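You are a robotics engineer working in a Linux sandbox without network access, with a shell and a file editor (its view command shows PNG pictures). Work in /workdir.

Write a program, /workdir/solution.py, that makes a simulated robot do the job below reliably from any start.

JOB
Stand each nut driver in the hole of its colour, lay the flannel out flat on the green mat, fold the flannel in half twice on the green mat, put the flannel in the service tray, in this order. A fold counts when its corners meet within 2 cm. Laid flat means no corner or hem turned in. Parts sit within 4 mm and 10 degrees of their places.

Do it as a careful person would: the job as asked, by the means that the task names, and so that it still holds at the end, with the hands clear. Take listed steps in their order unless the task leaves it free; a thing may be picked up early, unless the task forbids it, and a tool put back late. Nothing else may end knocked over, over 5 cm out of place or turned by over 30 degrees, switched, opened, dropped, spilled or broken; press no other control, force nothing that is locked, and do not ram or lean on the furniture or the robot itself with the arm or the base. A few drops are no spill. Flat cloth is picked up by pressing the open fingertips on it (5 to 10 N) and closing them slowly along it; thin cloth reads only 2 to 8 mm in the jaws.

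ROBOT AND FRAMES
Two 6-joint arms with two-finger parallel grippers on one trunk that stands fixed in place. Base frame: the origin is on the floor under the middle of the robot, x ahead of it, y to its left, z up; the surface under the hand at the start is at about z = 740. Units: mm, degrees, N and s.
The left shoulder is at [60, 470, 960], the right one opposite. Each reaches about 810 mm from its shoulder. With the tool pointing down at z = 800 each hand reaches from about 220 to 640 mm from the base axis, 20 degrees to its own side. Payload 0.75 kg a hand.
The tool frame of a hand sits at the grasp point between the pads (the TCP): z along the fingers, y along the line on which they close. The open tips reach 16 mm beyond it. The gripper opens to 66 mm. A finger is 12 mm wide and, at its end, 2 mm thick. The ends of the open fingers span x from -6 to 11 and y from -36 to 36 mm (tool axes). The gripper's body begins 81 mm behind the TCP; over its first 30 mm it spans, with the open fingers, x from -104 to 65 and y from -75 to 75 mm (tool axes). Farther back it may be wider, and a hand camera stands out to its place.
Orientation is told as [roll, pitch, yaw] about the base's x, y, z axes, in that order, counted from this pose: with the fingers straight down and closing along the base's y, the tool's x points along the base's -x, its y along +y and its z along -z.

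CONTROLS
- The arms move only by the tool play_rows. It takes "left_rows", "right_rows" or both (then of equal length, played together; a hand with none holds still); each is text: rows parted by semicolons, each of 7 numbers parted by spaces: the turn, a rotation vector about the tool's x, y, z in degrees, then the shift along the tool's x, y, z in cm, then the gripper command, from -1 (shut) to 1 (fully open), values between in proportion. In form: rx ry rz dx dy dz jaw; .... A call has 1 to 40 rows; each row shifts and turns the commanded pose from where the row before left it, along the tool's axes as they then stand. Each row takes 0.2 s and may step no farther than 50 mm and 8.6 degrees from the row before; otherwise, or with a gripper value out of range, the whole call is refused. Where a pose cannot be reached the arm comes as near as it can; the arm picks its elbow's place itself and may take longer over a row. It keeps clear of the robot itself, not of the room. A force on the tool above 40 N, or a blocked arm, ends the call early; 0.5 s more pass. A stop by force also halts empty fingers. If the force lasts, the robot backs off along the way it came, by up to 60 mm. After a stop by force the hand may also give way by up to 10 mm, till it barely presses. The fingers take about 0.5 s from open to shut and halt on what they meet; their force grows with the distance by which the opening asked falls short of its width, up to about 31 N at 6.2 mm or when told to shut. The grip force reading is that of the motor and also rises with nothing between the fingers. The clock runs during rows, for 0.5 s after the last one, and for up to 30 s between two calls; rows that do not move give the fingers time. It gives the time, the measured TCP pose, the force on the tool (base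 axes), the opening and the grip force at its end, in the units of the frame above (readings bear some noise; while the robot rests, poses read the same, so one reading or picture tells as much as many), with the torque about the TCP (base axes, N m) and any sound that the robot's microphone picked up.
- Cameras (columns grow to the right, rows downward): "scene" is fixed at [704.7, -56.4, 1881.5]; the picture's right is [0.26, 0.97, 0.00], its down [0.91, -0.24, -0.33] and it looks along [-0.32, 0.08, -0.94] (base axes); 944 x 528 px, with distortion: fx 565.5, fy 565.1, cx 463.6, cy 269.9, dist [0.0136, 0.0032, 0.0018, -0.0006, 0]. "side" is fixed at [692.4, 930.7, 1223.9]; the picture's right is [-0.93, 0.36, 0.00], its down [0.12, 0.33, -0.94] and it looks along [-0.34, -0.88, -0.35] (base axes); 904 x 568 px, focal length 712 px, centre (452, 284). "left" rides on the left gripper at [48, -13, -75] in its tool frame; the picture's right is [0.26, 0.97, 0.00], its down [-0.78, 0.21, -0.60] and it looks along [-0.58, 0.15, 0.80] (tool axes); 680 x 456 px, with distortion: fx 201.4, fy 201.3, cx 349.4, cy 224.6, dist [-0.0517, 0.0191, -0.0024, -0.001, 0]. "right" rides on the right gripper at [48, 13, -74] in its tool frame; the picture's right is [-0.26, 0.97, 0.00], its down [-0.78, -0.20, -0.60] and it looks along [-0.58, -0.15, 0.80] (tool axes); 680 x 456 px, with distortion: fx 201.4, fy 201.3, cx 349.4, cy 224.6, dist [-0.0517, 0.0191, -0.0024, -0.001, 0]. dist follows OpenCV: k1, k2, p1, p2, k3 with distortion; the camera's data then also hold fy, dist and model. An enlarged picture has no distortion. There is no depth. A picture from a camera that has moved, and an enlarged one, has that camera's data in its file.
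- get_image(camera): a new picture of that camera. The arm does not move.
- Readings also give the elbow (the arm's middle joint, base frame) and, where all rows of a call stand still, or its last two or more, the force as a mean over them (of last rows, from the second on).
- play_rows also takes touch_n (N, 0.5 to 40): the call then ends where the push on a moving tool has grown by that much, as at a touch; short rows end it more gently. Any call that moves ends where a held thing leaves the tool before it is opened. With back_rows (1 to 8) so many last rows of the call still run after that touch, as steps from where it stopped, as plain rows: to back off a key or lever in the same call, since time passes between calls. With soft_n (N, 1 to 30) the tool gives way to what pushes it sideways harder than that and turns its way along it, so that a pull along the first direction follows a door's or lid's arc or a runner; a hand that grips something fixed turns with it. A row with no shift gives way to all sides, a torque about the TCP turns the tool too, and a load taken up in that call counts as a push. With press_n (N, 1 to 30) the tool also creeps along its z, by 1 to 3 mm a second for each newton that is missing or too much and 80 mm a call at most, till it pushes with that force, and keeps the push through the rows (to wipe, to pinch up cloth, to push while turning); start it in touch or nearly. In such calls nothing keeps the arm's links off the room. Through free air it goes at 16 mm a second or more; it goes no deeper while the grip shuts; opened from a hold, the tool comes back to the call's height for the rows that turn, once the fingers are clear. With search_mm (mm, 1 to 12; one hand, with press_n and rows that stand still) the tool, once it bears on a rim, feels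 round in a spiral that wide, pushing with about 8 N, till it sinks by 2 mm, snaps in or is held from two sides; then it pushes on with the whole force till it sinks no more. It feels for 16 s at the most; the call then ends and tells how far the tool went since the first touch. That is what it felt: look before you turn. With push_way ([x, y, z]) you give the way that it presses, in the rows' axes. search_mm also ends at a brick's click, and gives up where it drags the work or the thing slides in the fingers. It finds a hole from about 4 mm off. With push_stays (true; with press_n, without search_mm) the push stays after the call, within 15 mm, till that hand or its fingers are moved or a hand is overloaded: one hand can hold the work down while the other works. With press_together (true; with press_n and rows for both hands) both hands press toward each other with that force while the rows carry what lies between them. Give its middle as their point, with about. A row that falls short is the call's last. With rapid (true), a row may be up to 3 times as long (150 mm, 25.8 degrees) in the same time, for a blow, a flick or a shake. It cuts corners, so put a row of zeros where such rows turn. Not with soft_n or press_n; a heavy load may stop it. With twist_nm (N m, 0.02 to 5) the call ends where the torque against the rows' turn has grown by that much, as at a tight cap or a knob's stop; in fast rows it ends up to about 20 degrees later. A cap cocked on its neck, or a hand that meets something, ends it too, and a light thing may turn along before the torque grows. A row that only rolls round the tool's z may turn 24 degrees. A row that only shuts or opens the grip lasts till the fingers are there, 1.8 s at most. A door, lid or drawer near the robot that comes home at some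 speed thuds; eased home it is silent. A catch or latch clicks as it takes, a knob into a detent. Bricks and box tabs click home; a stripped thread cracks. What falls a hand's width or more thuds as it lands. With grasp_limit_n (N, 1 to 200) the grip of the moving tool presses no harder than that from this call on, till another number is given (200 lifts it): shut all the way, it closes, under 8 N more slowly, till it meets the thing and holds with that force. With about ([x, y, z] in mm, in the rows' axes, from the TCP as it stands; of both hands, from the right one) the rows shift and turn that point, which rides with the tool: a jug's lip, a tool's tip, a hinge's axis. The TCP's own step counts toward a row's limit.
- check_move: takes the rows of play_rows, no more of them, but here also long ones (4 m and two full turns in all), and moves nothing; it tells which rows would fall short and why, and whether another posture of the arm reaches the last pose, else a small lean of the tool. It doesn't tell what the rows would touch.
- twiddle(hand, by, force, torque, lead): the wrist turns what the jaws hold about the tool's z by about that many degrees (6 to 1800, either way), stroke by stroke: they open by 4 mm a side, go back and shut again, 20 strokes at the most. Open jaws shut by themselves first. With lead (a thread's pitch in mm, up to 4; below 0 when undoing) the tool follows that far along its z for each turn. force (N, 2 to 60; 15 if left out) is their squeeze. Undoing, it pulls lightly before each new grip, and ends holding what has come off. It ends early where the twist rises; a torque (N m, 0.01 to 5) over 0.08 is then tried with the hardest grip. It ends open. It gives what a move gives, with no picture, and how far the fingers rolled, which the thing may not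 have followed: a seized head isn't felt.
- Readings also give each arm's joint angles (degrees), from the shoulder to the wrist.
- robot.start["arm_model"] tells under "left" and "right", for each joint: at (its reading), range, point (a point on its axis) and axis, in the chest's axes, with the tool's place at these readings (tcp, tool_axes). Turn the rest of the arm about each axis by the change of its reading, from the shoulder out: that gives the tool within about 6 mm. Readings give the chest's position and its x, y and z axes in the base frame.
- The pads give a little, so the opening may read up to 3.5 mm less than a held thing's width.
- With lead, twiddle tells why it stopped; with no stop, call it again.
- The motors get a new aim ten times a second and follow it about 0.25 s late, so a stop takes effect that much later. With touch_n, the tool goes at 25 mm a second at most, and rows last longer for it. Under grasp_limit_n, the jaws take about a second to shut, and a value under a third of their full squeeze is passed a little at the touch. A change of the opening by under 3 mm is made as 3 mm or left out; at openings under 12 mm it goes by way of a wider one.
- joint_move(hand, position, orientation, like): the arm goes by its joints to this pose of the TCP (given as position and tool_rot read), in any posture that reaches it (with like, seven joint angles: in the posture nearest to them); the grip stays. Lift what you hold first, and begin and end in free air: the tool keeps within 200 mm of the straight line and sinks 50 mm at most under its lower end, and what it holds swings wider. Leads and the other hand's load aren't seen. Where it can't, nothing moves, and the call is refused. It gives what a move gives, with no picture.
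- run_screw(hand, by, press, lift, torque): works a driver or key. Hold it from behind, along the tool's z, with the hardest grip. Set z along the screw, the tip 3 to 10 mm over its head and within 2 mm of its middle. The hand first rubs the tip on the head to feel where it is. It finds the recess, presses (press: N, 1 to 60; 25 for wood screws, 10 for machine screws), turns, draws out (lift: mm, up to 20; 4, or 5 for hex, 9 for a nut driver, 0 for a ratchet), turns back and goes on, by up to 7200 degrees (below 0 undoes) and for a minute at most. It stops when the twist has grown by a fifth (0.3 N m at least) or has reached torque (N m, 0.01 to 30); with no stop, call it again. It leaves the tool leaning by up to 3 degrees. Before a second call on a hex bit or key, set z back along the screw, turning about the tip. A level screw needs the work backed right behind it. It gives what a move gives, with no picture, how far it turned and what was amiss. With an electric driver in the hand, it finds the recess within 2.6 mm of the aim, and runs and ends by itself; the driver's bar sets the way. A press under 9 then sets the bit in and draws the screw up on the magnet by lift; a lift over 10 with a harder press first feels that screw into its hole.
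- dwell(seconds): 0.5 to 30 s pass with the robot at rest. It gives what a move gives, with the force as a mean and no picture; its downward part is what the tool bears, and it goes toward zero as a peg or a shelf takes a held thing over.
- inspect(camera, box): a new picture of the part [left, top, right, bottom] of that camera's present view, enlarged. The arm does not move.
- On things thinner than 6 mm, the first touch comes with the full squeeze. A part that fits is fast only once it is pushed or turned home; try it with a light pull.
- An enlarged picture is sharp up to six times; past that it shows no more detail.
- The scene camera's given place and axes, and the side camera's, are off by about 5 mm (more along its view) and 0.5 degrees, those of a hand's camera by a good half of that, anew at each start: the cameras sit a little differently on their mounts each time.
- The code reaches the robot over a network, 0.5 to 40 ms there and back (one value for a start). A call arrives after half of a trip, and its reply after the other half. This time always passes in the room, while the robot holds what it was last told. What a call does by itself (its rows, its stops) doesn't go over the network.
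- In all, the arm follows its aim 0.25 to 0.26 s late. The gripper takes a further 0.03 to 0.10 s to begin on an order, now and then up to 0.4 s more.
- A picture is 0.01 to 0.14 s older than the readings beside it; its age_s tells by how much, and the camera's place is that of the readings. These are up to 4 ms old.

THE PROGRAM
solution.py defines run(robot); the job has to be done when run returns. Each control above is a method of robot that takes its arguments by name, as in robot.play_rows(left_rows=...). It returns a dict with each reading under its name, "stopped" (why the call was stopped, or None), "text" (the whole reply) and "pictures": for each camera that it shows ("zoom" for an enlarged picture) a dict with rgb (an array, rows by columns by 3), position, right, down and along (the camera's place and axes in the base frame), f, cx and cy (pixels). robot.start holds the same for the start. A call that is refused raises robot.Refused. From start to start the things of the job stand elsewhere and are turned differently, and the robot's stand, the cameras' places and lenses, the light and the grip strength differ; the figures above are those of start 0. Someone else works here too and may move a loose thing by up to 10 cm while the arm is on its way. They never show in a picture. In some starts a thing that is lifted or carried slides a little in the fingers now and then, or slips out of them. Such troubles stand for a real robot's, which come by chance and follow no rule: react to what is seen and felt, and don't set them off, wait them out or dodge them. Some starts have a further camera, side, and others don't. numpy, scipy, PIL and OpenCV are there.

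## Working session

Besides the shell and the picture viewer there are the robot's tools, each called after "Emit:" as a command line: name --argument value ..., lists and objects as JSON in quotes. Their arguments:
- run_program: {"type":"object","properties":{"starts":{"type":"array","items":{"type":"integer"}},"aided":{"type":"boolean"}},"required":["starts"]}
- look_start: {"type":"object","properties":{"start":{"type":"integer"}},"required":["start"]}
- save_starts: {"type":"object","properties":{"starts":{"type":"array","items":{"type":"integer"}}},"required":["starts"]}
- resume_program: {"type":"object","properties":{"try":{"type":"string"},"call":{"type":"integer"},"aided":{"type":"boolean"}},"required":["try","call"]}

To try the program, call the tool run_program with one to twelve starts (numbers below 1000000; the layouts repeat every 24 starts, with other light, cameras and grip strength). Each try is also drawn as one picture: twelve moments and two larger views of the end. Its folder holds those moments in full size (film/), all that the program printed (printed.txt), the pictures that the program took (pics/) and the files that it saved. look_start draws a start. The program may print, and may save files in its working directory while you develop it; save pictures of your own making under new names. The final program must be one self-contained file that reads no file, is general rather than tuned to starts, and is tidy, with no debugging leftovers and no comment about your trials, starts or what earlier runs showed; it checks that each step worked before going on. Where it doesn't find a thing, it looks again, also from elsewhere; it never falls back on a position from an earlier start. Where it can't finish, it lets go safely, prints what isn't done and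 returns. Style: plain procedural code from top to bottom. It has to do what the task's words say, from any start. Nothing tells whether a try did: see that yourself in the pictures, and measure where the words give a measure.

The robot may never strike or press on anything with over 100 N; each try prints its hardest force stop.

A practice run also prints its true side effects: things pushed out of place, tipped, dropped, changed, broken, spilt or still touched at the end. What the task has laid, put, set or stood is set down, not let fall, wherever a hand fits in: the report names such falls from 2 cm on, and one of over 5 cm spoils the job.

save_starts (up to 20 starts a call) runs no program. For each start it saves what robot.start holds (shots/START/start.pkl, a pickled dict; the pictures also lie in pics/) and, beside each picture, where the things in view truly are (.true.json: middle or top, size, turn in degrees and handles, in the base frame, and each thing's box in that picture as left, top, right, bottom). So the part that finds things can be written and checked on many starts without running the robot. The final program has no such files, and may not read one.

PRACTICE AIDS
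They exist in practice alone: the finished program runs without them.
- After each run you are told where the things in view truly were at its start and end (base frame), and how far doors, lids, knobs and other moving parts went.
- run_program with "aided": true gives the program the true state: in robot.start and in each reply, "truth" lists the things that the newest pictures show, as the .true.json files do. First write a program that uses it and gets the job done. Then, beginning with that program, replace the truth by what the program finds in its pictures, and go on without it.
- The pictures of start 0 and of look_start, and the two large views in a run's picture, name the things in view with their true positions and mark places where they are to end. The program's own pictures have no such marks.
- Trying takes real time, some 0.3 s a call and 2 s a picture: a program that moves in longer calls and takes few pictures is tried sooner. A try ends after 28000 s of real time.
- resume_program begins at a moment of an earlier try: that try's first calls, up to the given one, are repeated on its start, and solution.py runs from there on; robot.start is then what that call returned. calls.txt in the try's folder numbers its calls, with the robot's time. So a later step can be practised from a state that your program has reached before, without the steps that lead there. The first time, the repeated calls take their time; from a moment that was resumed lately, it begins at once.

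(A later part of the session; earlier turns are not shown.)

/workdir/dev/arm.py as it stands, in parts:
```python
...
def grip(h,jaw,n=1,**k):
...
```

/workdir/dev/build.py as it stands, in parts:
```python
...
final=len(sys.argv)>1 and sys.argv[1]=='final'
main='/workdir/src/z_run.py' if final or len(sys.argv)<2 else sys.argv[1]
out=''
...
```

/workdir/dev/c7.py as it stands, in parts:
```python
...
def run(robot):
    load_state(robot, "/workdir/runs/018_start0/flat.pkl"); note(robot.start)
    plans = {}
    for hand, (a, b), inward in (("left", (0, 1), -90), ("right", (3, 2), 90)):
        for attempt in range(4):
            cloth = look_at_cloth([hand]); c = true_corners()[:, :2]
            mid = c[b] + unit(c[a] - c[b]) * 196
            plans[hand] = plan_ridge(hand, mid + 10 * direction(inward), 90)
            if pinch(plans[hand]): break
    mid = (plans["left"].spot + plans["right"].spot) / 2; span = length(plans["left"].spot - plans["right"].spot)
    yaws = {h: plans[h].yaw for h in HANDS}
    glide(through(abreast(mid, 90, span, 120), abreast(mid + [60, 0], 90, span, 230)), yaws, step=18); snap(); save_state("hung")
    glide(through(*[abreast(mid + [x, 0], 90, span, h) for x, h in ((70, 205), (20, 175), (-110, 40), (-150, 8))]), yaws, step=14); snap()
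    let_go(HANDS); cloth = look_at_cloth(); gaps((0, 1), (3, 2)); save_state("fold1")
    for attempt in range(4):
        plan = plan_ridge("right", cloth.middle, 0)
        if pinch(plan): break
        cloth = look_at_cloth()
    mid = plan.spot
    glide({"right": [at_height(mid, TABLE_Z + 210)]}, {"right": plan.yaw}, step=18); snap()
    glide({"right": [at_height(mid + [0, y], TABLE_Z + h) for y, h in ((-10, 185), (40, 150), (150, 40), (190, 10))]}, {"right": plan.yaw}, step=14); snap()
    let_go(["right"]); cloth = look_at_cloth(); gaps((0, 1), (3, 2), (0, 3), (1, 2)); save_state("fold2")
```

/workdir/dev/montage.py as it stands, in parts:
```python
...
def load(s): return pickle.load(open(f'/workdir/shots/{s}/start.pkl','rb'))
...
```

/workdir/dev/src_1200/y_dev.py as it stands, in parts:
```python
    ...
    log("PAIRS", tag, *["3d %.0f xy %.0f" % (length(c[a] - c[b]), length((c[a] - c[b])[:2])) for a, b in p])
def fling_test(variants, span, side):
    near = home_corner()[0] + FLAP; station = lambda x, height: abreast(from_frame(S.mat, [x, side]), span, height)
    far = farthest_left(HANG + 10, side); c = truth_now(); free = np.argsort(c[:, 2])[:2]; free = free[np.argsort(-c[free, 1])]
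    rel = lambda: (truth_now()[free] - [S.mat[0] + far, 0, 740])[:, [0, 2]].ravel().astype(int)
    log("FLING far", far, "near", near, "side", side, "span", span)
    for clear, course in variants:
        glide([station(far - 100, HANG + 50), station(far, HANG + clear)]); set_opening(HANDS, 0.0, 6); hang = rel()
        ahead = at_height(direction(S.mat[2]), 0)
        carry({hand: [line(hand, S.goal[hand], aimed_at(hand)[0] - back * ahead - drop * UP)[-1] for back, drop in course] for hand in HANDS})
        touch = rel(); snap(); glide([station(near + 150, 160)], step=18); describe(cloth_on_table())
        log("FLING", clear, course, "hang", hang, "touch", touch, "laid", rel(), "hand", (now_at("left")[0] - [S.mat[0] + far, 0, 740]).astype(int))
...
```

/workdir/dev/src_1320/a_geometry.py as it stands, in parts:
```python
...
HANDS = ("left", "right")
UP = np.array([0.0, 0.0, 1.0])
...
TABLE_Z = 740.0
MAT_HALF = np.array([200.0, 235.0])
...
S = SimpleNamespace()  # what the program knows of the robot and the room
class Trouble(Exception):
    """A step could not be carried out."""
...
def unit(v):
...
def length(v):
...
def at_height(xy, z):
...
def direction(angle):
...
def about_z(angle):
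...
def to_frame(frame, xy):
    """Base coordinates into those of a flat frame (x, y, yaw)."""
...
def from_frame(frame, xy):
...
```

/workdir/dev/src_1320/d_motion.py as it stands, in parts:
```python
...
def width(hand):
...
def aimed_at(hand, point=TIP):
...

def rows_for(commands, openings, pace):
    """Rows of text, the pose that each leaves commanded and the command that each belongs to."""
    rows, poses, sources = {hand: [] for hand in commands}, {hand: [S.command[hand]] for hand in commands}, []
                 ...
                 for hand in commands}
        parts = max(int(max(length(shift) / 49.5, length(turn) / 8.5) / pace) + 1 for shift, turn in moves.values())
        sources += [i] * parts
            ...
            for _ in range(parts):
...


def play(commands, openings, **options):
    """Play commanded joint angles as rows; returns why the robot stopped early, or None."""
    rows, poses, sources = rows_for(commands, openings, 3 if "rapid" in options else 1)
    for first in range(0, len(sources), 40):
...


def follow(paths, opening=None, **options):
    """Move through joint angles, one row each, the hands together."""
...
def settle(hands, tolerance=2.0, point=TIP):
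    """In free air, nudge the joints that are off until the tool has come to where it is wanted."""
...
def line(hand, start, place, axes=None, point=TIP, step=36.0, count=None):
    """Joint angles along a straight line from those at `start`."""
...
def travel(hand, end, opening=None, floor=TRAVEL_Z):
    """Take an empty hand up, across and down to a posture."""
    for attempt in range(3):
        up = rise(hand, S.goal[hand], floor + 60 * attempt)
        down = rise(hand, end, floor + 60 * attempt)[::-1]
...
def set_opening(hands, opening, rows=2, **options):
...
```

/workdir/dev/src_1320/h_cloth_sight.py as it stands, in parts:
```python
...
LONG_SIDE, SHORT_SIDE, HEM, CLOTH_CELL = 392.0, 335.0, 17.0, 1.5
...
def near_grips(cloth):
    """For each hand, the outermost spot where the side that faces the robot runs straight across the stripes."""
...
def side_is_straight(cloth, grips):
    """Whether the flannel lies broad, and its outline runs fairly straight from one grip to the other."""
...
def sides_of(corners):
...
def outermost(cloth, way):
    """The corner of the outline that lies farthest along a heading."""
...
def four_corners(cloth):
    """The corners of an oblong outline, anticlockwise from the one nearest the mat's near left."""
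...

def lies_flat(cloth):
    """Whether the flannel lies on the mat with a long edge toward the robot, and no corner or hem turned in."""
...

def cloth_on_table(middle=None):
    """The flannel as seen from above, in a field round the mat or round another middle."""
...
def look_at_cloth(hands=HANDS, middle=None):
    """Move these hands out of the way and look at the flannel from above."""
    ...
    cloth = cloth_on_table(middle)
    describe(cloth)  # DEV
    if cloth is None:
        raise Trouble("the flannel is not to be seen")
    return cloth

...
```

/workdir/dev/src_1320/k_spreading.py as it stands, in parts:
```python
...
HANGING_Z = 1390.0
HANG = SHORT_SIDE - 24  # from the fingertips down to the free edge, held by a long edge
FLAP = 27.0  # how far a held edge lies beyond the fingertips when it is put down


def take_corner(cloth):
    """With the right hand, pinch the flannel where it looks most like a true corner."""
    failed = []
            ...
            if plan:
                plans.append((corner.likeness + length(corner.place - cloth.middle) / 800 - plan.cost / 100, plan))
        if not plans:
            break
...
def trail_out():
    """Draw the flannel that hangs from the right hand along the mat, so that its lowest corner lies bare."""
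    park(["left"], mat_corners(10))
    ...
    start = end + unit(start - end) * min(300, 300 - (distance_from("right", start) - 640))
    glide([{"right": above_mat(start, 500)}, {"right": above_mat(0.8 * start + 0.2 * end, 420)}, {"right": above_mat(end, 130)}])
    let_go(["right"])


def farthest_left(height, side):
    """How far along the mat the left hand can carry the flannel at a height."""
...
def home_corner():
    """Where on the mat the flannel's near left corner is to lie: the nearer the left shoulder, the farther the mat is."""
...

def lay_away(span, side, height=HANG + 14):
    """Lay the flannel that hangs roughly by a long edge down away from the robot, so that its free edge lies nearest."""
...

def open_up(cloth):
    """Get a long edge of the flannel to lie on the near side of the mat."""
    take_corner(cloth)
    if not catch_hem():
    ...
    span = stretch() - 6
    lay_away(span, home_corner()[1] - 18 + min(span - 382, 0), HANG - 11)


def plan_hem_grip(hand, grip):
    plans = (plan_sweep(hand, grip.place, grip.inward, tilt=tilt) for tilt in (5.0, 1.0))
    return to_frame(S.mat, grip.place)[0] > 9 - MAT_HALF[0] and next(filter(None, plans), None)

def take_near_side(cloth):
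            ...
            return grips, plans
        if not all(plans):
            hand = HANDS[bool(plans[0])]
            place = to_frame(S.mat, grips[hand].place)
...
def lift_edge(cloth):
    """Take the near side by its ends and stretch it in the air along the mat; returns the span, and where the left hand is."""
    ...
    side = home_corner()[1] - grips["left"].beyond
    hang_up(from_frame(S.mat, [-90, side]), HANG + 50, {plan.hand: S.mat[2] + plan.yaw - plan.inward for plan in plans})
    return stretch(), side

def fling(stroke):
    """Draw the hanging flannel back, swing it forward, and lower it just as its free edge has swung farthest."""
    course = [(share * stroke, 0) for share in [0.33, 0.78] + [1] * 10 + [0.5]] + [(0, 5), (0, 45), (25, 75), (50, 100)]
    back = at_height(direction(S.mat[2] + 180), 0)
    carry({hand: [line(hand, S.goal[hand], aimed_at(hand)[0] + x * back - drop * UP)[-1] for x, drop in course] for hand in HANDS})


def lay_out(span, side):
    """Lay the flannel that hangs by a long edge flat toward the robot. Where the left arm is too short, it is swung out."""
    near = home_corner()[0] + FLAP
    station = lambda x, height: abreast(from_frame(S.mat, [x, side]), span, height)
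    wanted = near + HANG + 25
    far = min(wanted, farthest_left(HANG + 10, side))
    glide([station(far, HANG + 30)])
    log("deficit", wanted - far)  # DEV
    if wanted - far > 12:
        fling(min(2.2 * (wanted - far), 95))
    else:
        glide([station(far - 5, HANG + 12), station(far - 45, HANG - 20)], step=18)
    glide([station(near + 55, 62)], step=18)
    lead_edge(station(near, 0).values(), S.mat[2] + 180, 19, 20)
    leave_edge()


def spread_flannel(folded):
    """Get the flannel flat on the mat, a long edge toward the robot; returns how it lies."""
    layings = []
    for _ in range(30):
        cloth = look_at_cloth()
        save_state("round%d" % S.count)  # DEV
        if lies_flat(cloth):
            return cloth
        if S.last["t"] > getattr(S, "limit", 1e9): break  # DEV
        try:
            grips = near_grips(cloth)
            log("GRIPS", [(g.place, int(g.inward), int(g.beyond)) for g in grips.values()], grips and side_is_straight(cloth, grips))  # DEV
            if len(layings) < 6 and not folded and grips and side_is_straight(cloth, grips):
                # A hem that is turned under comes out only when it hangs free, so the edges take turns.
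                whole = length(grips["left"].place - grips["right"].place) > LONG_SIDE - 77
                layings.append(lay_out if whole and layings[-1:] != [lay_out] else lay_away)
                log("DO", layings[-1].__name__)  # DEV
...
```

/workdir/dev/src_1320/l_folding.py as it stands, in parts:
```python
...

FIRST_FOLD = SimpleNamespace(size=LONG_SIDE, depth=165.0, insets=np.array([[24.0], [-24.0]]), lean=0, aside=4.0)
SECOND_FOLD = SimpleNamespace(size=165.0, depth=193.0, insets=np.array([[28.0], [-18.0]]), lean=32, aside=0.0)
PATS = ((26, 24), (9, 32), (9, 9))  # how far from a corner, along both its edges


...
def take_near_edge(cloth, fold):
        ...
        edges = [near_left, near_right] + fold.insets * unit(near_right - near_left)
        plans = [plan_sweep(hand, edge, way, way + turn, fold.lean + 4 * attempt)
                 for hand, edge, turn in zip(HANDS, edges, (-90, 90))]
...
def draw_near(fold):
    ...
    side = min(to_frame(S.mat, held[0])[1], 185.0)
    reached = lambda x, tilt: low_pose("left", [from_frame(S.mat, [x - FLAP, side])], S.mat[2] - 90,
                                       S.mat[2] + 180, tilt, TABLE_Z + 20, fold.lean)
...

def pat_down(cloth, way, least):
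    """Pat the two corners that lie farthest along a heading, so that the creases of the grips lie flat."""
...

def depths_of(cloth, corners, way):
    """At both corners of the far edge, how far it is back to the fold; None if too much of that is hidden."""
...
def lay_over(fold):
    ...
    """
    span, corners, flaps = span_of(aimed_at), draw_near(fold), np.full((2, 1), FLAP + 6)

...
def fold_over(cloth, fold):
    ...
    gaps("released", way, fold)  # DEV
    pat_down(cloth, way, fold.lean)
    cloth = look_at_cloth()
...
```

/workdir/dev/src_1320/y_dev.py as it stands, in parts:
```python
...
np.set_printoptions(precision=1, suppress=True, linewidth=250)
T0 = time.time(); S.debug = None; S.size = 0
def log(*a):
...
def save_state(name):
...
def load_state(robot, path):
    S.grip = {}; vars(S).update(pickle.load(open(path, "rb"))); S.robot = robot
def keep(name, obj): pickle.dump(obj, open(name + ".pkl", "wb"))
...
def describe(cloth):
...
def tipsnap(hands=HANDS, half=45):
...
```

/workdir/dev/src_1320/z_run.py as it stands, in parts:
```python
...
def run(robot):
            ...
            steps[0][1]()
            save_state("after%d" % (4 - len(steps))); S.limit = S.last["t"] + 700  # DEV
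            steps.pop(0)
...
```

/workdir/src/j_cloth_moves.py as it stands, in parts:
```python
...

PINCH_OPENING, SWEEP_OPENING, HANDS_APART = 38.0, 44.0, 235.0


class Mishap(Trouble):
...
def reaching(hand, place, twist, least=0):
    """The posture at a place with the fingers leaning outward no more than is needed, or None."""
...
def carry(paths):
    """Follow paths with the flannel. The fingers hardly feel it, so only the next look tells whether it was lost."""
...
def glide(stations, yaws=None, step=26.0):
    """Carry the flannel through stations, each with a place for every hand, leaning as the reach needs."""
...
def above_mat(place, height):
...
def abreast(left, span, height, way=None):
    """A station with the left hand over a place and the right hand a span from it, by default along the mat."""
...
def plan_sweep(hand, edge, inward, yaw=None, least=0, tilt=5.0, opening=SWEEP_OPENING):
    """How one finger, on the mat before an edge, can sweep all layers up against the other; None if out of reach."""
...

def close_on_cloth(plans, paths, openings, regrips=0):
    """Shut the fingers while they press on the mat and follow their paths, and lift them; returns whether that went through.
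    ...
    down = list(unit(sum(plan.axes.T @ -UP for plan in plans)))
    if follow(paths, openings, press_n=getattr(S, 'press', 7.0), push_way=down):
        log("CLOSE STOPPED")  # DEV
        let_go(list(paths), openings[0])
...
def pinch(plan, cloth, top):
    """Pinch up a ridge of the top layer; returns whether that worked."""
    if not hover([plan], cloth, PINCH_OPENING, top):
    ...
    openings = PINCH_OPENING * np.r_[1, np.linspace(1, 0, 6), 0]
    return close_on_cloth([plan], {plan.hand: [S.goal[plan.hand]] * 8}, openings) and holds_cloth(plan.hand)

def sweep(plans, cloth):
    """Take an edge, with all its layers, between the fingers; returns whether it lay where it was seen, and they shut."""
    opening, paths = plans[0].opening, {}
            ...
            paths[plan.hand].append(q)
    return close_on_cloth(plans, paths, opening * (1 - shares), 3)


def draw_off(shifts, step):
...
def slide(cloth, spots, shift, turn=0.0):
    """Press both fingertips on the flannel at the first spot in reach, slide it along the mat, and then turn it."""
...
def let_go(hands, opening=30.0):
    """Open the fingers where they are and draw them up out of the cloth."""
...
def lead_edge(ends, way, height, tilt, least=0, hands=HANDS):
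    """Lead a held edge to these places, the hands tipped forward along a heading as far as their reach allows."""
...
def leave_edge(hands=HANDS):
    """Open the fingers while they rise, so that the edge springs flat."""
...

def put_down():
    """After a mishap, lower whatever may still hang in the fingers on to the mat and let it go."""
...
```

```bash
cd /workdir; cat src/f_drivers.py src/g_standing.py
```

```text
# ---------------------------------------------------------------- the nut drivers

HANDLE_LENGTH, DRIVER_LENGTH, AXIS_HEIGHT = 76.0, 126.0, 10.3
GRIP_TO_TIP, HOLE_RADIUS, HOLE_DEPTH = 98.0, 6.5, 48.0
# The hue of each handle, its tolerance and the least strength of the colour.
HUES = {"red": (-4, 24, 0.5), "orange": (-50, 20, 0.56), "yellow": (-86, 17, 0.5),
        "green": (-138, 30, 0.28), "blue": (122, 35, 0.28)}


def appearance(rgb):
    """Tint with a little of the brightness, so that shadows count less than colours."""
    return np.concatenate([tint(rgb), 0.4 * np.log(rgb.mean(-1, keepdims=True) + 8)], -1)


def looks_like(look, ground, colour):
    strength = length(look[..., :2])
    if colour == "black":
        darker = ground[..., 2] - look[..., 2]
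        return (strength < 0.18 + 0.8 * np.clip(darker, 0, 0.3)) & (darker > 0.08) & (ground[..., 2] > 1.6)
    hue, tolerance, least = HUES[colour]
    return ((np.abs(wrap(np.degrees(np.arctan2(look[..., 1], look[..., 0])) - hue)) < tolerance)
            & (strength > least) & ((look - ground)[..., :2] @ direction(hue) > 0.18) & (look[..., 2] > 1.6))


def ground_at(xy):
    return TRAY_FLOOR_Z if within(S.tray, TRAY_INSIDE, xy) else TABLE_Z


def handle_guesses(camera, colour, centre, half, z):
    """Where a bar of a handle's size and colour stands out: a list of (score, place, heading)."""
    view, places, _ = top_view(camera, centre, half + 50, z, 2.0)
    look, size, guesses = appearance(view), view.shape[:2], []
    for angle in np.arange(0.0, 180.0, 10.0):
        turn = cv2.getRotationMatrix2D(((size[0] - 1) / 2,) * 2, -angle, 1.0)
        level = cv2.warpAffine(look, turn, size, borderMode=cv2.BORDER_REPLICATE)
        strip, patch = cv2.blur(level, (1, 27)), cv2.blur(level, (9, 3))
        facets = [np.roll(strip, 4 * side, 1) for side in (1, -1)]
        flanks = [np.roll(strip, 9 * side, 1) for side in (1, -1)]
        contrasts = [length(facet - flank) for facet, flank in zip(facets, flanks)]
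        contrasts += [1.5 * length(np.roll(patch, 16 * end, 0) - np.roll(patch, 23 * end, 0)) for end in (1, -1)]
        score = (np.min(contrasts, 0) + 0.2 * np.mean(contrasts, 0)) * looks_like(sum(facets) / 2, sum(flanks) / 2, colour)
        for _ in range(4):
            i, j = np.unravel_index(score.argmax(), size)
            offset = about_z(angle)[:2, :2] @ (2.0 * np.array([i, j]) - size[0] + 1)
            guesses.append((score[i, j], centre[:2] + offset, angle))
            score[max(i - 20, 0):i + 21, max(j - 8, 0):j + 9] = 0
    kept = []
    for guess in sorted(guesses, key=lambda guess: -guess[0]):
        if guess[0] > 0.1 and all(length(guess[1] - other[1]) > 25 for other in kept):
            kept.append(guess)
    return kept


def handle_edge(camera, starts, way, steps, z):
    """How far from these points a handle ends, coming from outside along the steps."""
    points = at_height(starts[:, None] + steps[:, None] * way, z)
    profile = appearance(sample(camera["rgb"].astype(np.float32), project(camera, points)).mean(0))
    change = length(profile - profile[:5].mean(0))
    k = max(1, np.argmax(change > 0.5 * change.max()))
    return np.interp(0.5 * change.max(), change[k - 1:k + 1], steps[k - 1:k + 1])


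def find_driver(camera, colour, centre, half):
    """A lying driver: the middle of its handle and the heading of its shaft, or None."""
    z = ground_at(centre) + AXIS_HEIGHT
    found = []
    for score, middle, angle in handle_guesses(camera, colour, np.asarray(centre, float), half, z):
        for _ in range(3):
            way = direction(angle)
            sides = np.array([[handle_edge(camera, middle + (end * np.arange(6.0, 24, 2))[:, None] * way,
                                           side * across(way), np.arange(22, 3, -0.5), z) for side in (1, -1)]
                              for end in (1, -1)])
            ends = [handle_edge(camera, middle + np.array([[-8], [-7], [7], [8]]) * across(way), end * way,
                                np.arange(53, 24, -0.5), z) for end in (1, -1)]
            aside = (sides[:, 0] - sides[:, 1]) / 2
            middle = middle + aside.mean() * across(way) + (ends[0] - ends[1]) / 2 * way
            angle += np.degrees((aside[0] - aside[1]) / 28)
        # Seen at a slant, the thickness of a handle adds to each of its ends.
        offset, height = (middle - camera["position"][:2]) @ way, camera["position"][2] - z
        excess = 6.0 * np.abs(offset + np.array([40, -40])) / height
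        middle, ends = middle - (excess[0] - excess[1]) / 2 * way, ends - excess
        shafts = [shaft_contrast(camera, middle, angle + turn, z) for turn in (0, 180)]
        facets, flanks = (appearance(lengthwise(camera, middle, angle, np.arange(-26.0, 18, 2), np.array(lanes), z)).mean((0, 1))
                          for lanes in ([-9.0, -7.5, 7.5, 9.0], [-19.0, 19.0]))
        if S.debug: S.debug(colour, middle, angle, sides.sum(1), sum(ends), aside, shafts, facets, flanks)  # DEV
        if (16 < sides.sum(1).min() and 20.5 < sides.sum(1).max() < 30 and np.ptp(sides.sum(1)) < 6.5 and 68 < sum(ends) < 84
                and np.abs(aside).max() < 1.0 and max(shafts) > 0.1 and looks_like(facets, flanks, colour)):
            level = ground_at(middle) + AXIS_HEIGHT
            middle = meet_level(camera["position"], unit(at_height(middle, z) - camera["position"]), level)
            score *= min(max(shafts) - min(shafts), 0.2) * (3 if level > TRAY_FLOOR_Z + AXIS_HEIGHT - 1 else 1)
            found.append(SimpleNamespace(score=score, middle=middle,
                                         heading=wrap(angle if shafts[0] > shafts[1] else angle + 180)))
    return max(found, key=lambda driver: driver.score, default=None)


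def lengthwise(camera, middle, angle, along, aside, z):
    """The colours on a grid that lies along a heading."""
    way = direction(angle)
    points = at_height(middle + along[:, None, None] * way + aside[:, None] * across(way), z)
    return sample(camera["rgb"].astype(np.float32), project(camera, points))


def shaft_contrast(camera, middle, angle, z):
    """How much a thin grey rod stands out from the ground beyond this end of a handle."""
    strip = appearance(lengthwise(camera, middle, angle, np.arange(50.0, 82, 2), np.arange(-10.0, 11), z))
    rod = strip[:, 6:15]
    stands_out = np.minimum(length(rod - strip[:, :2].mean(1, keepdims=True)),
                            length(rod - strip[:, -2:].mean(1, keepdims=True)))
    return np.percentile((stands_out * (length(rod[..., :2]) < 0.45)).max(1), 30)


def find_socket(camera, hole):
    """From the dark crescent of a hole: its middle, and where the socket's end is seen on the rail."""
    cell = 0.2
    view, places, _ = top_view(camera, hole, 22, RAIL_Z, cell)
    level, radius = np.log(view @ [0.15, 0.35, 0.5] + 5), length(places - hole)
    ring, darkest = np.median(level[(radius > 9) & (radius < 14)]), np.percentile(level[radius < 9], 1)
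    if ring - darkest < 0.4:
        return None
    dark = np.clip(0.5 + 4 * (0.42 - (level - darkest) / (ring - darkest)), 0, 1).astype(np.float32)
    grid = np.stack(np.mgrid[-70:71, -70:71], -1) * cell
    rim = length(grid) - HOLE_RADIUS
    kernel = np.where(rim < 0, 1.0, -1.5) * (np.abs(rim) < 1.0)
    middle = places.reshape(-1, 2)[(cv2.filter2D(dark, -1, kernel) * (radius < 6)).argmax()]
    covered = ((1 - 2 * dark) * (length(places - middle) < HOLE_RADIUS - 0.3)).astype(np.float32)
    slant = (middle - camera["position"][:2]) / (camera["position"][2] - RAIL_Z)
    up_shaft = grid @ slant / (slant @ slant)
    best = (4.0, middle + 11 * unit(slant))
    for size in np.arange(3.9, 5.7, 0.25):
        shape = ((length(grid - up_shaft.clip(0, 14)[..., None] * slant) < size)
                 | (length(grid - up_shaft.clip(0)[..., None] * slant) < 3.3))
        score = cv2.filter2D(covered, -1, shape.astype(np.float32), borderType=cv2.BORDER_CONSTANT) * cell ** 2
        if score.max() > best[0]:
            best = (score.max(), places.reshape(-1, 2)[score.argmax()])
            S.size = size  # DEV
    return middle, best[1]


def grip_geometry(lean):
    """For fingers that touch the ground at this lean: the gripped point and the shaft's way, in the tool."""
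    way = np.array([-np.cos(np.radians(lean)), 0, np.sin(np.radians(lean))])
    down = np.array([way[2], 0, -way[0]])
    return np.array([5.0 + np.clip(lean / 6, -4, 4), 0, 16.0]) - (AXIS_HEIGHT - 1.0) * down - 4.0 * way, way


def upright_axes(way, yaw):
    """The tool's axes that hold a shaft straight down, with the fingers pointing toward the yaw."""
    lean = np.degrees(np.arctan2(-way[0], way[2]))
    return tool_axes(yaw, lean) @ about_z(180)


def posture_cost(q):
    near_end = np.maximum(0, 12 - np.minimum(q - JOINT_LOW, JOINT_HIGH - q))
    return near_end.sum() + max(0, 16 - abs(q[4]))


def plan_standing(hand, hole, tip, way, start):
    """The best posture with the shaft's tip just over a hole: (cost, posture), or None."""
    plans = []
    for turn in range(-30, 31, 5):
        axes = upright_axes(way, S.tray[2] + turn)
        before = at_height(hole - 50 * direction(S.tray[2]), RAIL_Z + 35)
        for q in postures(hand, at_height(hole, RAIL_Z + 12), axes, tip, 2):
            ends = [p for place in (before, at_height(hole, TRAY_FLOOR_Z))
                    for p in postures(hand, place, axes, tip, 2) if np.abs(p - q).max() < 60]
            if len(ends) == 2:
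                cost = max(posture_cost(p) for p in ends + [q]) + 0.15 * abs(turn)
                plans.append((cost + 0.02 * np.abs(q - start)[3:].sum(), q))
    return min(plans, key=lambda plan: plan[0], default=None)


def grip_place(driver):
    return driver.middle + at_height(direction(driver.heading), 0) * (DRIVER_LENGTH - GRIP_TO_TIP - HANDLE_LENGTH / 2)


def free_slot(colour):
    """Where in the tray a driver can lie, pointing at the rail, well away from the others."""
    slots = from_frame(S.tray, [[-166, y] for y in range(-115, 116, 23)])
    others = [driver.middle[:2] + along * direction(driver.heading) for name, driver in S.lying.items()
              if driver and name != colour for along in (-30, 10, 50, 85)]
    room = [min([length(other - slot - along * direction(S.tray[2])) for other in others for along in (-30, 10, 50, 85)]
                + [70.0]) - 0.02 * length(slot - S.tray[:2]) for slot in slots]
    return SimpleNamespace(middle=at_height(slots[np.argmax(room)], TRAY_FLOOR_Z + AXIS_HEIGHT), heading=S.tray[2])


def grips(driver, leans, rolls):
    """The ways in which the hands can grip a lying driver."""
    for hand in HANDS:
        for lean in leans:
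            for roll in rolls:
                point, way = grip_geometry(lean)
                axes = tool_axes(driver.heading + roll, lean)
                for q in postures(hand, grip_place(driver), axes, point, 1):
                    yield SimpleNamespace(hand=hand, lean=lean, roll=roll, point=point, posture=q,
                                          way=way * (-1 if roll else 1),
                                          cost=0.5 * posture_cost(q) + 0.02 * distance_from(hand, driver.middle))


def plan_grip(driver, colour):
    """The best grip for standing a driver in its hole or, failing that, for laying it handier."""
    plans = []
    for grip in grips(driver, (26, 22, 30, 34, 18), [0]):
        standing = plan_standing(grip.hand, S.holes[colour], grip.point + GRIP_TO_TIP * grip.way, grip.way, grip.posture)
        if standing:
            grip.cost, grip.stands = grip.cost + standing[0] + 0.4 * abs(grip.lean - 26), True
            plans.append(grip)
    for grip in () if plans else grips(driver, (0, 15, -15, 30, -30, 42), [0, 180]):
        if laying_posture(grip, free_slot(colour)) is not None:
            grip.cost, grip.stands = grip.cost + 0.1 * abs(grip.lean), False
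            plans.append(grip)
    return min(plans, key=lambda grip: grip.cost, default=None)


def laying_posture(grip, slot):
    for turn in (0, 20, -20, 45, -45):
        options = postures(grip.hand, grip_place(slot), tool_axes(slot.heading + grip.roll + turn, grip.lean), grip.point)
        if options:
            return nearest_posture(grip.hand, options)
    return None


def look_for_drivers():
    """Look from above for all drivers that don't stand yet."""
    park(HANDS, tray_corners(60))
    camera = take_close_up("scene", tray_corners(30))
    S.lying = {colour: find_driver(camera, colour, from_frame(S.tray, [-130, 0]), 190)
               for colour in COLOURS if colour not in S.standing}
    log("lying", {c: d and np.r_[d.middle, d.heading] for c, d in S.lying.items()})  # DEV


def search_driver(colour):
    """Look for a lying driver in the tray and round it, from above and then with the hands."""
    look_for_drivers()
    driver = S.lying[colour]
    for x, y in ((0, 0), (0, -1), (1, 0), (0, 1), (1, -1), (1, 1)):
        centre = from_frame(S.tray, [-130 + 220 * x, 220 * y])
        driver = driver or find_driver(take_close_up("scene", square_round(centre, 220, TABLE_Z)), colour, centre, 150)
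    for x, y in ((-170, 0), (-170, -90), (-170, 90), (-80, 0), (-80, -90), (-80, 90), (-130, -230), (80, 0)):
        centre = from_frame(S.tray, [x, y])
        hand = min(HANDS, key=lambda hand: distance_from(hand, centre))
        options = postures(hand, at_height(centre, 900), tool_axes(bearing(hand, centre), -5), margin=2)
        if options and not driver:
            park([other_hand(hand)], mat_corners())
            travel(hand, max(options, key=lambda q: q[4]), FULLY_OPEN)
            driver = find_driver(take_picture(hand), colour, centre, 110)
    return driver


def pick_up_driver(colour):
    """Grip a driver by its handle and lift it; returns the grip, or None."""
    driver = S.lying.get(colour)
    for _ in range(4):
        driver = driver or search_driver(colour)
        grip = driver and plan_grip(driver, colour)
        if not grip:
            return None
        hand, axes = grip.hand, tool_axes(driver.heading + grip.roll, grip.lean)
        park([other_hand(hand)], mat_corners())
        above = grip_place(driver) + 65 * UP + at_height(20 * unit(axes[:2, 0]), 0)
        travel(hand, line(hand, grip.posture, above, point=grip.point)[-1], FULLY_OPEN, 835)
        camera = take_picture(hand)
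        expected, driver = driver, find_driver(camera, colour, driver.middle, 40)
        log("look", colour, expected, driver and np.r_[driver.middle - expected.middle, driver.heading])  # DEV
        if driver and length(driver.middle - expected.middle) < 12 and abs(wrap(driver.heading - expected.heading)) < 10:
            break
    else:
        return None
    S.lying[colour] = None
    place, axes = grip_place(driver), tool_axes(driver.heading + grip.roll, grip.lean)
    move(hand, place + 28 * UP, axes, grip.point, 12, 38.0)
    settle([hand], 2.0, grip.point)
    move(hand, place, axes, grip.point, 5, touch_n=14)
    if now_at(hand, grip.point)[0][2] < place[2] + 7:
        set_opening([hand], 0.0, 1)
        set_opening([hand], 0.0, 2)
    place, axes = now_at(hand, TCP)
    grip.way = axes.T @ at_height(direction(driver.heading), 0)
    grip.tip = axes.T @ (driver.middle - place) + (DRIVER_LENGTH - HANDLE_LENGTH / 2) * grip.way
    grip.way[1] = grip.tip[1] = 0.0
    S.held = dict(vars(grip), colour=colour)  # DEV
    if not holds_driver(hand):
        set_opening([hand], 38.0)
    move(hand, aimed_at(hand)[0] + 50 * UP, step=15)
    anchor(hand)
    return grip if holds_driver(hand) else None


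def holds_driver(hand):
    return 16 < width(hand) < 27


def carry_driver(grip, end):
    """Swing a held driver to a posture; returns whether it is there and still held."""
    load = [grip.tip, grip.tip - DRIVER_LENGTH * grip.way]
    for _ in range(3):
        stopped = follow({grip.hand: swing(grip.hand, S.goal[grip.hand], end, load, 12, 30)})
        if not stopped or not holds_driver(grip.hand):
            break
        move(grip.hand, aimed_at(grip.hand)[0] + 30 * UP, step=15)
        anchor(grip.hand)
    return not stopped and holds_driver(grip.hand)


def lay_driver(colour, grip):
    """Set a held driver down in the tray, to be gripped afresh."""
    hand, low = grip.hand, laying_posture(grip, free_slot(colour))
    low = grip.posture if low is None else low
    place, axes = tool_pose(hand, low, grip.point)
    if carry_driver(grip, line(hand, low, place + 55 * UP, point=grip.point)[-1]):
        move(hand, place + 25 * UP, axes, grip.point, 10)
        move(hand, place + 2 * UP, axes, grip.point, 5, touch_n=14)
    set_opening([hand], 38.0)
    move(hand, aimed_at(hand)[0] + 50 * UP, step=15)


def lower_onto(hand, place, axes, tip):
    """Come down to a place with every joint from the same side each time, so that misses repeat."""
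    high = line(hand, S.goal[hand], place + 11 * UP, axes, tip, 12)
    end = solve_near(hand, place, axes, high[-1], tip)
    back = high[-1] - end
    back = np.where(back < -0.05, -1, 1) * np.maximum(np.abs(back), 0.35)
    return follow({hand: high + [end + share * back for share in (1, 1, 0.7, 0.4, 0.15, 0)]})


def enter_hole(grip, hole, axes):
    """Bring the socket over a hole by sight and try it; returns whether it went in."""
    hand, aim, tries = grip.hand, hole.copy(), 0
    for look in range(10):
        lower_onto(hand, at_height(aim, RAIL_Z + 4), axes, grip.tip)
        camera = take_close_up(hand, square_round(hole, 26, RAIL_Z))
        seen = holds_driver(hand) and find_socket(camera, hole)
        if not seen:
            return False
        ray = unit(at_height(seen[1], RAIL_Z) - camera["position"])
        miss = seen[0] - meet_level(camera["position"], ray, now_at(hand, grip.tip)[0][2])[:2]
        log("socket", "hole", seen[0] - hole, "miss", miss, "tip", now_at(hand, grip.tip)[0] - at_height(hole, RAIL_Z), S.size)  # DEV
        if length(miss) > 0.8 + 0.1 * look:
            aim = aim + 0.85 * miss
            if length(aim - hole) > 13:
                return False
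            continue
        move(hand, at_height(aim, RAIL_Z - 13), axes, grip.tip, 4)
        height = now_at(hand, grip.tip)[0][2] - RAIL_Z
        log("tried", height, now_at(hand, grip.tip)[0] - aimed_at(hand, grip.tip)[0])  # DEV
        if height < -9.5:
            return True
        take_close_up(hand, square_round(hole, 26, RAIL_Z))  # DEV
        grip.tip, tries = grip.tip + 0.6 * (height + 1) * grip.way, tries + 1
        if tries == 3:
            break
    return False


def stand_driver(colour, grip):
    """Stand a held driver in its hole and let go; returns whether it was let go in the hole."""
    hand, hole = grip.hand, S.holes[colour]
    plan = plan_standing(hand, hole, grip.tip, grip.way, S.goal[hand])
    if plan is None:
        return False
    axes, before = tool_pose(hand, plan[1])[1], at_height(hole - 50 * direction(S.tray[2]), RAIL_Z + 35)
    if not carry_driver(grip, line(hand, plan[1], before, axes, grip.tip)[-1]):
        return False
    move(hand, at_height(hole, RAIL_Z + 22), axes, grip.tip, 12)
    if enter_hole(grip, hole, axes):
        move(hand, at_height(aimed_at(hand, grip.tip)[0], RAIL_Z - HOLE_DEPTH + 3), axes, grip.tip, 6)
        tip = now_at(hand, grip.tip)[0]
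        log("deep", tip - at_height(hole, RAIL_Z), tip - aimed_at(hand, grip.tip)[0])  # DEV
        take_close_up(hand, square_round(hole, 30, RAIL_Z))  # DEV
        if tip[2] < RAIL_Z - HOLE_DEPTH + 14 and length(tip - aimed_at(hand, grip.tip)[0]) < 11:
            set_opening([hand], 40.0)
            move(hand, aimed_at(hand)[0] - 55 * axes[:, 2], step=15)
            S.standing.add(colour)
            return True
    move(hand, at_height(aimed_at(hand, grip.tip)[0], RAIL_Z + 30), axes, grip.tip, 8)
    anchor(hand)
    move(hand, before, axes, grip.tip, 12)
    return False


def stand_drivers():
    look_for_drivers()
    for _ in range(5):
        for colour in COLOURS:
            grip = colour not in S.standing and pick_up_driver(colour)
            if grip and not (grip.stands and stand_driver(colour, grip)):
                log("FAILED", colour, width(grip.hand))  # DEV
                if holds_driver(grip.hand):
                    lay_driver(colour, grip)
                look_for_drivers()
        if len(S.standing) == len(COLOURS):
            return
```

```bash
cd /workdir; python3 - <<'EOF'
import re
def sub(path, old, new, n=1):
    s = open(path).read()
    assert s.count(old) >= 1, (path, old)
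    assert n is None or s.count(old) == n, (path, old, s.count(old))
    open(path, "w").write(s.replace(old, new))
d, h, j, k, l = ("src/%s.py" % n for n in ("d_motion", "h_cloth_sight", "j_cloth_moves", "k_spreading", "l_folding"))
sub(d, "def rows_for(commands, openings, pace):", "def rows_for(commands, openings):")
sub(d, "length(turn) / 8.5) / pace) + 1", "length(turn) / 8.5)) + 1")
sub(d, 'rows_for(commands, openings, 3 if "rapid" in options else 1)', "rows_for(commands, openings)")

sub(j, "def close_on_cloth(plans, paths, openings, regrips=0):", "def close_on_cloth(plans, paths, openings, press, regrips=0):")
sub(j, """    if follow(paths, openings, press_n=getattr(S, 'press', 7.0), push_way=down):
""", """    stopped = follow(paths, openings, press_n=press, push_way=down)
    if stopped and "left the tool" in stopped:
        stopped = follow({hand: path[-4:] for hand, path in paths.items()}, 0.0, press_n=press, push_way=down)
    if stopped:
""")
sub(j, "[S.goal[plan.hand]] * 8}, openings) and", "[S.goal[plan.hand]] * 8}, openings, 7.0) and")
sub(j, '''returns whether it lay where it was seen, and they shut."""''', '''returns whether that worked."""''')
sub(j, """    return close_on_cloth(plans, paths, opening * (1 - shares), 3)
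""", """    if not close_on_cloth(plans, paths, opening * (1 - shares), 4.0, 3):
        return False
    if min(width(hand) for hand in paths) < 0.4:
        log("SWEEP MISSED"); tipsnap(half=60)  # DEV
        draw_off({hand: -20 * UP for hand in paths}, 9)
        leave_edge(list(paths))
        return False
    return True
""")
sub(j, '''def put_down():''', '''def pat_down(cloth, ways, least=0):
    """Pat the corners that lie farthest along two headings, so that the creases of the grips lie flat."""
    paths = {}
    for hand, way in zip(HANDS, ways):
        spots = outermost(cloth, way) - PATS @ [direction(way - 45), direction(way + 45)]
        path = [reaching(hand, above_mat(spots[0], -4), 0, least)]
        if path[0] is not None:
            for spot in spots:
                for height in (36, 36, 24, 12, 3, -4, -4, -4, 10, 24, 36):
                    path += line(hand, path[-1], above_mat(spot, height), count=1)
            travel(hand, path[1], 0.0, TABLE_Z + 100)
            paths[hand] = path[1:] + line(hand, path[-1], above_mat(spots[-1], 70), count=2)
    if paths:
        settle(list(paths), 2.0)
        follow(paths)
    set_opening(HANDS, 30.0)


def put_down():''')
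sub(j, "PINCH_OPENING, SWEEP_OPENING, HANDS_APART = 38.0, 44.0, 235.0\n", """PINCH_OPENING, SWEEP_OPENING, HANDS_APART = 38.0, 44.0, 235.0
PATS = np.array([[26, 26], [9, 30], [30, 9], [9, 9]])  # how far from a corner, along both its edges
""")

s = open(l).read()
a, b = s.index("def pat_down"), s.index("def depths_of")
open(l, "w").write(s[:a] + s[b:])
sub(l, "PATS = ((26, 24), (9, 32), (9, 9))  # how far from a corner, along both its edges\n", "")
sub(l, "pat_down(cloth, way, fold.lean)", "pat_down(cloth, (way + 45, way - 45), fold.lean)")
sub(l, "lean=0, aside=4.0)", "lean=0, tilt=1.5, flap=35.0, aside=4.0)")
sub(l, "lean=32, aside=0.0)", "lean=32, tilt=5.0, flap=33.0, aside=0.0)")
sub(l, "    for attempt in range(3):\n        near_left", "    for attempt in range(4):\n        near_left")
sub(l, "fold.lean + 4 * attempt)", "fold.lean + 2 * attempt, fold.tilt + 2 * (attempt % 2))")
sub(l, "[x - FLAP, side]", "[x - FLAP + 9, side]")
sub(l, "np.full((2, 1), FLAP + 6)", "np.full((2, 1), fold.flap)")

s = open(h).read()
a, b = s.index("def lies_flat"), s.index("def cloth_on_table")
open(h, "w").write(s[:a] + '''def unevenness(cloth):
    """Below 1 where the flannel lies with a long edge toward the robot, and no corner or hem turned in."""
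    corners = four_corners(cloth)
    lack = np.tile([LONG_SIDE, SHORT_SIDE], 2) - sides_of(corners)
    dent = max(cv2.pointPolygonTest(corners.astype(np.float32), tuple(point), True) for point in cloth.outline)
    likeness = [max((each.likeness for each in cloth.corners if length(each.place - corner) < 6), default=0) for corner in corners]
    log("flat?", lack, "dent %.1f" % dent, np.array(likeness) * 10, "share %.3f" % cloth.share, to_frame(S.mat, corners).astype(int).tolist())  # DEV
    return max(lack.max() / 16, dent / 14, (1 - cloth.share) / 0.025, (1 - min(likeness)) / 0.55)


''' + s[b:])
sub(h, "    describe(cloth)  # DEV\n    if cloth is None:\n        raise Trouble(\"the flannel is not", "    describe(cloth)  # DEV\n    if time.time() - T0 > S.cap: raise Trouble('time')  # DEV\n    if cloth is None:\n        raise Trouble(\"the flannel is not")
sub("src/y_dev.py", "S.debug = None; S.size = 0", "S.debug = None; S.size = 0; S.cap = 2500")
sub("src/y_dev.py", "S.grip = {}; vars(S).update(pickle.load(open(path, \"rb\"))); S.robot = robot", "vars(S).update(pickle.load(open(path, \"rb\"))); S.robot = robot; S.cap = 2500")
sub("src/z_run.py", "; S.limit = S.last[\"t\"] + 700", "")

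sub(k, """HANG = SHORT_SIDE - 24  # from the fingertips down to the free edge, held by a long edge
FLAP = 27.0  # how far a held edge lies beyond the fingertips when it is put down
""", """FLAP = 36.0  # how far a held edge lies beyond the fingertips when it is put down
HANG = SHORT_SIDE - FLAP  # from the fingertips down to the free edge, held by a long edge
""")
sub(k, '''def take_corner(cloth):
    """With the right hand, pinch the flannel where it looks most like a true corner."""''', '''def take_corner(cloth, useless):
    """With the right hand, pinch the flannel where it looks most like a true corner, but not near a useless place."""''')
sub(k, """                plans.append((corner.likeness + length(corner.place - cloth.middle) / 800 - plan.cost / 100, plan))
""", """                worth = corner.likeness + length(corner.place - cloth.middle) / 800 - plan.cost / 100
                plans.append((worth - (useless is not None and length(plan.spot - useless) < 110), plan))
""")
sub(k, '''so that its lowest corner lies bare."""''', '''so that its lowest corner lies bare; returns where it lets go."""''')
sub(k, """{"right": above_mat(end, 130)}])
    let_go(["right"])
""", """{"right": above_mat(end, 130)}])
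    let_go(["right"])
    return end
""")
sub(k, "height=HANG + 14", "height=HANG + 16")
sub(k, '''def open_up(cloth):
    """Get a long edge of the flannel to lie on the near side of the mat."""
    take_corner(cloth)''', '''def open_up(cloth, useless):
    """Get a long edge of the flannel to lie on the near side of the mat; failing that, returns where the useless grip lies."""
    take_corner(cloth, useless)''')
sub(k, "min(span - 382, 0), HANG - 11)\n", "min(span - 382, 0), HANG)\n    return None\n")
sub(k, """def plan_hem_grip(hand, grip):
    plans = (plan_sweep(hand, grip.place, grip.inward, tilt=tilt) for tilt in (5.0, 1.0))
""", """def plan_hem_grip(hand, grip, tilt):
    plans = (plan_sweep(hand, grip.place, grip.inward, tilt=each) for each in (tilt, 0.5))
""")
sub(k, """    for _ in range(5):
        grips = near_grips(cloth)
        if not grips:
            break
        plans = [plan_hem_grip(hand, grips[hand]) for hand in HANDS]
""", """    tilts = [1.5, 4.5]
    for _ in range(6):
        grips = near_grips(cloth)
        if not grips:
            break
        plans = [plan_hem_grip(hand, grips[hand], tilts[0]) for hand in HANDS]
""")
sub(k, """        if not all(plans):
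            hand = HANDS[bool""", """        if all(plans):
            tilts.reverse()
        else:
            hand = HANDS[bool""")
sub(k, "HANG + 50, {plan", "HANG + 62, {plan")
s = open(k).read()
a = s.index("def fling")
open(k, "w").write(s[:a] + '''def fling(stroke):
    """Draw the hanging flannel back, swing it forward, and lower it just as its free edge has swung farthest."""
    course = [(share * stroke, 0) for share in [0.33, 0.78] + [1] * 10 + [0.5, 0]] + [(0, 5), (0, 45), (25, 75), (50, 100)]
    back = at_height(direction(S.mat[2] + 180), 0)
    carry({hand: [line(hand, S.goal[hand], aimed_at(hand)[0] + x * back - drop * UP)[-1] for x, drop in course] for hand in HANDS})


def lay_out(span, side, flung):
    """Lay the flannel that hangs by a long edge flat toward the robot. Flung, it lands farther than the hands reach."""
    station = lambda x, height: abreast(from_frame(S.mat, [x, side]), span, height)
    run = HANG + (-5 if flung else 45)
    far = min(home_corner()[0] + FLAP + run, farthest_left(HANG + 25, side))
    near = max(far - run, 212 - S.mat[0])
    glide([station(far, HANG + 44)])
    settle(HANDS, 5.0)
    log("LAY OUT flung", flung, "far %.0f near %.0f short %.0f" % (far, near, near - far + run))  # DEV
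    if flung or near > far - run + 15:
        fling(80.0 if near < far - run + 15 else 98.0)
    else:
        glide([station(far - 5, HANG + 18), station(far - 45, HANG - 14)], step=18)
    glide([station(near + 55, 62)], step=18)
    lead_edge(station(near, 0).values(), S.mat[2] + 180, 19, 20)
    leave_edge()


def shift_on_to_mat(cloth):
    """The least shift that brings the spread flannel wholly on to the mat. Its near edge may hang over the table's."""
    corners = to_frame(S.mat, four_corners(cloth))
    if corners[:2, 0].min() < -MAT_HALF[0] - 12:
        corners[:2, 0] = corners[2:, 0] - SHORT_SIDE
    low, high = np.array([max(-188, 238 - S.mat[0]), 3 - MAT_HALF[1]]), MAT_HALF - 3
    return about_z(S.mat[2])[:2, :2] @ np.clip(0, low - corners.min(0), high - corners.max(0))


def smooth_out(cloth):
    """Slide the flannel that has been laid out on to the mat, and pat its near corners; returns how it then lies."""
    for _ in range(3):
        shift = shift_on_to_mat(cloth)
        if length(shift) < 6 or cloth.share < 0.7:
            break
        slide(cloth, cloth.middle + np.arange(130, -1, -10)[:, None] * unit(shift), shift + 5 * unit(shift))
        cloth = look_at_cloth()
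    if 0.7 < unevenness(cloth) < 1.8:
        pat_down(cloth, (S.mat[2] + 135, S.mat[2] + 225))
        cloth = look_at_cloth()
    return cloth


def spread_flannel(folded):
    """Get the flannel flat on the mat, a long edge toward the robot; returns how it lies."""
    laid_out, layings, layouts, useless = False, 0, 0, None
    for _ in range(30):
        cloth = look_at_cloth()
        save_state("round%d" % S.count)  # DEV
        if laid_out or unevenness(cloth) < 1.8:
            cloth = smooth_out(cloth)
            if unevenness(cloth) < 1 and length(shift_on_to_mat(cloth)) < 10:
                return cloth
        try:
            grips = near_grips(cloth)
            log("GRIPS", [(g.place, int(g.inward), int(g.beyond)) for g in grips.values()], grips and side_is_straight(cloth, grips))  # DEV
            if layings < 6 and not folded and grips and side_is_straight(cloth, grips):
                # A hem that is turned under comes out only when it hangs free, so the edges take turns.
                laid_out = not laid_out and length(grips["left"].place - grips["right"].place) > LONG_SIDE - 77
                layings, layouts = layings + 1, layouts + laid_out
                log("DO", "lay_out" if laid_out else "lay_away")  # DEV
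                span, side = lift_edge(cloth)
                if laid_out:
                    lay_out(span, side, layouts % 2 == 1)
                else:
                    lay_away(span, side)
            else:
                laid_out, layings, folded = False, 0, False
                log("DO open_up")  # DEV
                useless = open_up(cloth, useless)
        except Mishap as mishap:
            log("MISHAP", mishap)  # DEV
            laid_out = False
            put_down()
    raise Trouble("the flannel could not be laid flat")
''')
EOF
cat dev/t49.py; cat dev/sl.sh dev/fl.sh
```

```text
# replay the survey offline: t49.py RUN starts...
exec(open('/workdir/dev/lib.py').read())
def pic(f):
    d=json.load(open(f[:-4]+'.json')); d={k:(np.array(v,float) if isinstance(v,list) else v) for k,v in d.items()}; d['rgb']=np.ascontiguousarray(cv2.imread(f)[...,::-1]); return d
log=lambda *a: V and print(*a)
V=os.environ.get('V')
for s in sys.argv[2:]:
    d=f'/workdir/runs/{sys.argv[1]}_start{s}/'; st=pickle.load(open(glob.glob(d+'after0.pkl')[0] if os.path.exists(d+'after0.pkl') else d+'surveyed.pkl','rb')); vars(S).update(st); old=dict(S.holes)
    S.model={h:np.zeros(11) for h in HANDS}; S.mount={n:np.zeros(6) for n in HANDS+('scene',)}; S.holes={}
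    fs=sorted(glob.glob(d+'pics/*.png'),key=lambda f:int(os.path.basename(f).split('_')[0])); fs=[f for f in fs if not os.path.basename(f).startswith('000')]; fs=fs[:[i for i,f in enumerate(fs) if 'zoom' in f][0]]
    cam=pic(fs[0]); S.tray=None; S.mat=find_mat(cam); rings=np.array([r[0] for r in find_rings(cam,[550,0],(400,750))]); S.tray=tray_frame(rings[in_one_row(rings)]); views=[]
    for f in fs[1:]:
        n=f[:-4].split('_')[-1]; p=pic(f); q=None
        if n!='scene':
            L=S.lens[n]; R=np.array([p['right'],p['down'],p['along']]).T@np.array([L['right'],L['down'],L['along']]); u,_,vt=np.linalg.svd(R); R=u@vt; pos=p['position']-R@L['position']
            q=max(postures(n,pos,R,TCP,-20),key=lambda q:q[4])
        views.append(SimpleNamespace(name=n,picture=p,reading=q,rings={}))
    t0=time.time(); res=calibrate(views) if 'calibrate' in globals() else None
    if res is None:
        sight_mat(views); fit_model(views); log(S.model,S.mount,[(v.name[0],np.bincount(v.sides,minlength=4).tolist()) for v in views]); sight_mat(views); sight_holes(views); res=fit_model(views)
    print(s,res,'%.0fs'%(time.time()-t0),'order',''.join(c[:3]+' ' for c in sorted(S.holes,key=lambda c:S.holes[c][1])),'vs old %.1f'%length(np.mean(list(S.holes.values()),0)-np.mean(list(old.values()),0)),'mounts',S.mount['left'][:3],S.mount['right'][:3],'rings',sum(len(v.rings) for v in views))
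#!/bin/bash
# sl.sh RUNNO starts... : short spreading log
r=$1; shift
for s in "$@"; do echo "== $s"; awk '/STATE after1/{f=1} f' /workdir/runs/${r}_start$s/log.txt | grep -a "^DO\|^MISHAP\|^SPAN\|HELD.*False\|^slide\|STATE round\|STATE f\|^flat.*share \(0.9\|1\)\|short$\|passed its\|^TRUTH fold\|^MOVED\|Error\|^Mishap\|^Trouble" | sed 's/STATE round\([0-9]*\) t \([0-9]*\).*/#\1@\2/; s/^DO //; s/\(SPAN [0-9]*\).*/\1/; s/^\[ *[0-9]* *\([0-9]*\).*fell short/short@\1/; s/^\[ *[0-9]* *\([0-9]*\).*passed its.*/FORCE@\1/; s/^ *TEXT.*//; s/array//; s/  */ /g' | cut -c1-110 | tr '\n' ';'; echo; done
#!/bin/bash
# fl.sh RUNNO starts... : short fold and stow log
r=$1; shift
for s in "$@"; do echo "== $s"; grep -a "^GAPS\|^ROLL\|^LAID\|^FOLDED\|^TURNED\|^turn \|^MISHAP fold\|CLOSE STOP\|^HELD fold\|^FOLD AT\|^slide\|passed its\|short$\|^MOVED\|Error\|^Trouble\|^STATE flat\|^STATE after" /workdir/runs/${r}_start$s/log.txt | sed 's/^\[ *[0-9]* *\([0-9]*\).*fell short/short@\1/; s/^\[ *[0-9]* *\([0-9]*\).*passed its.*/FORCE@\1/; s/^ *TEXT.*//; s/array//g; s/  */ /g' | cut -c1-130; done
```

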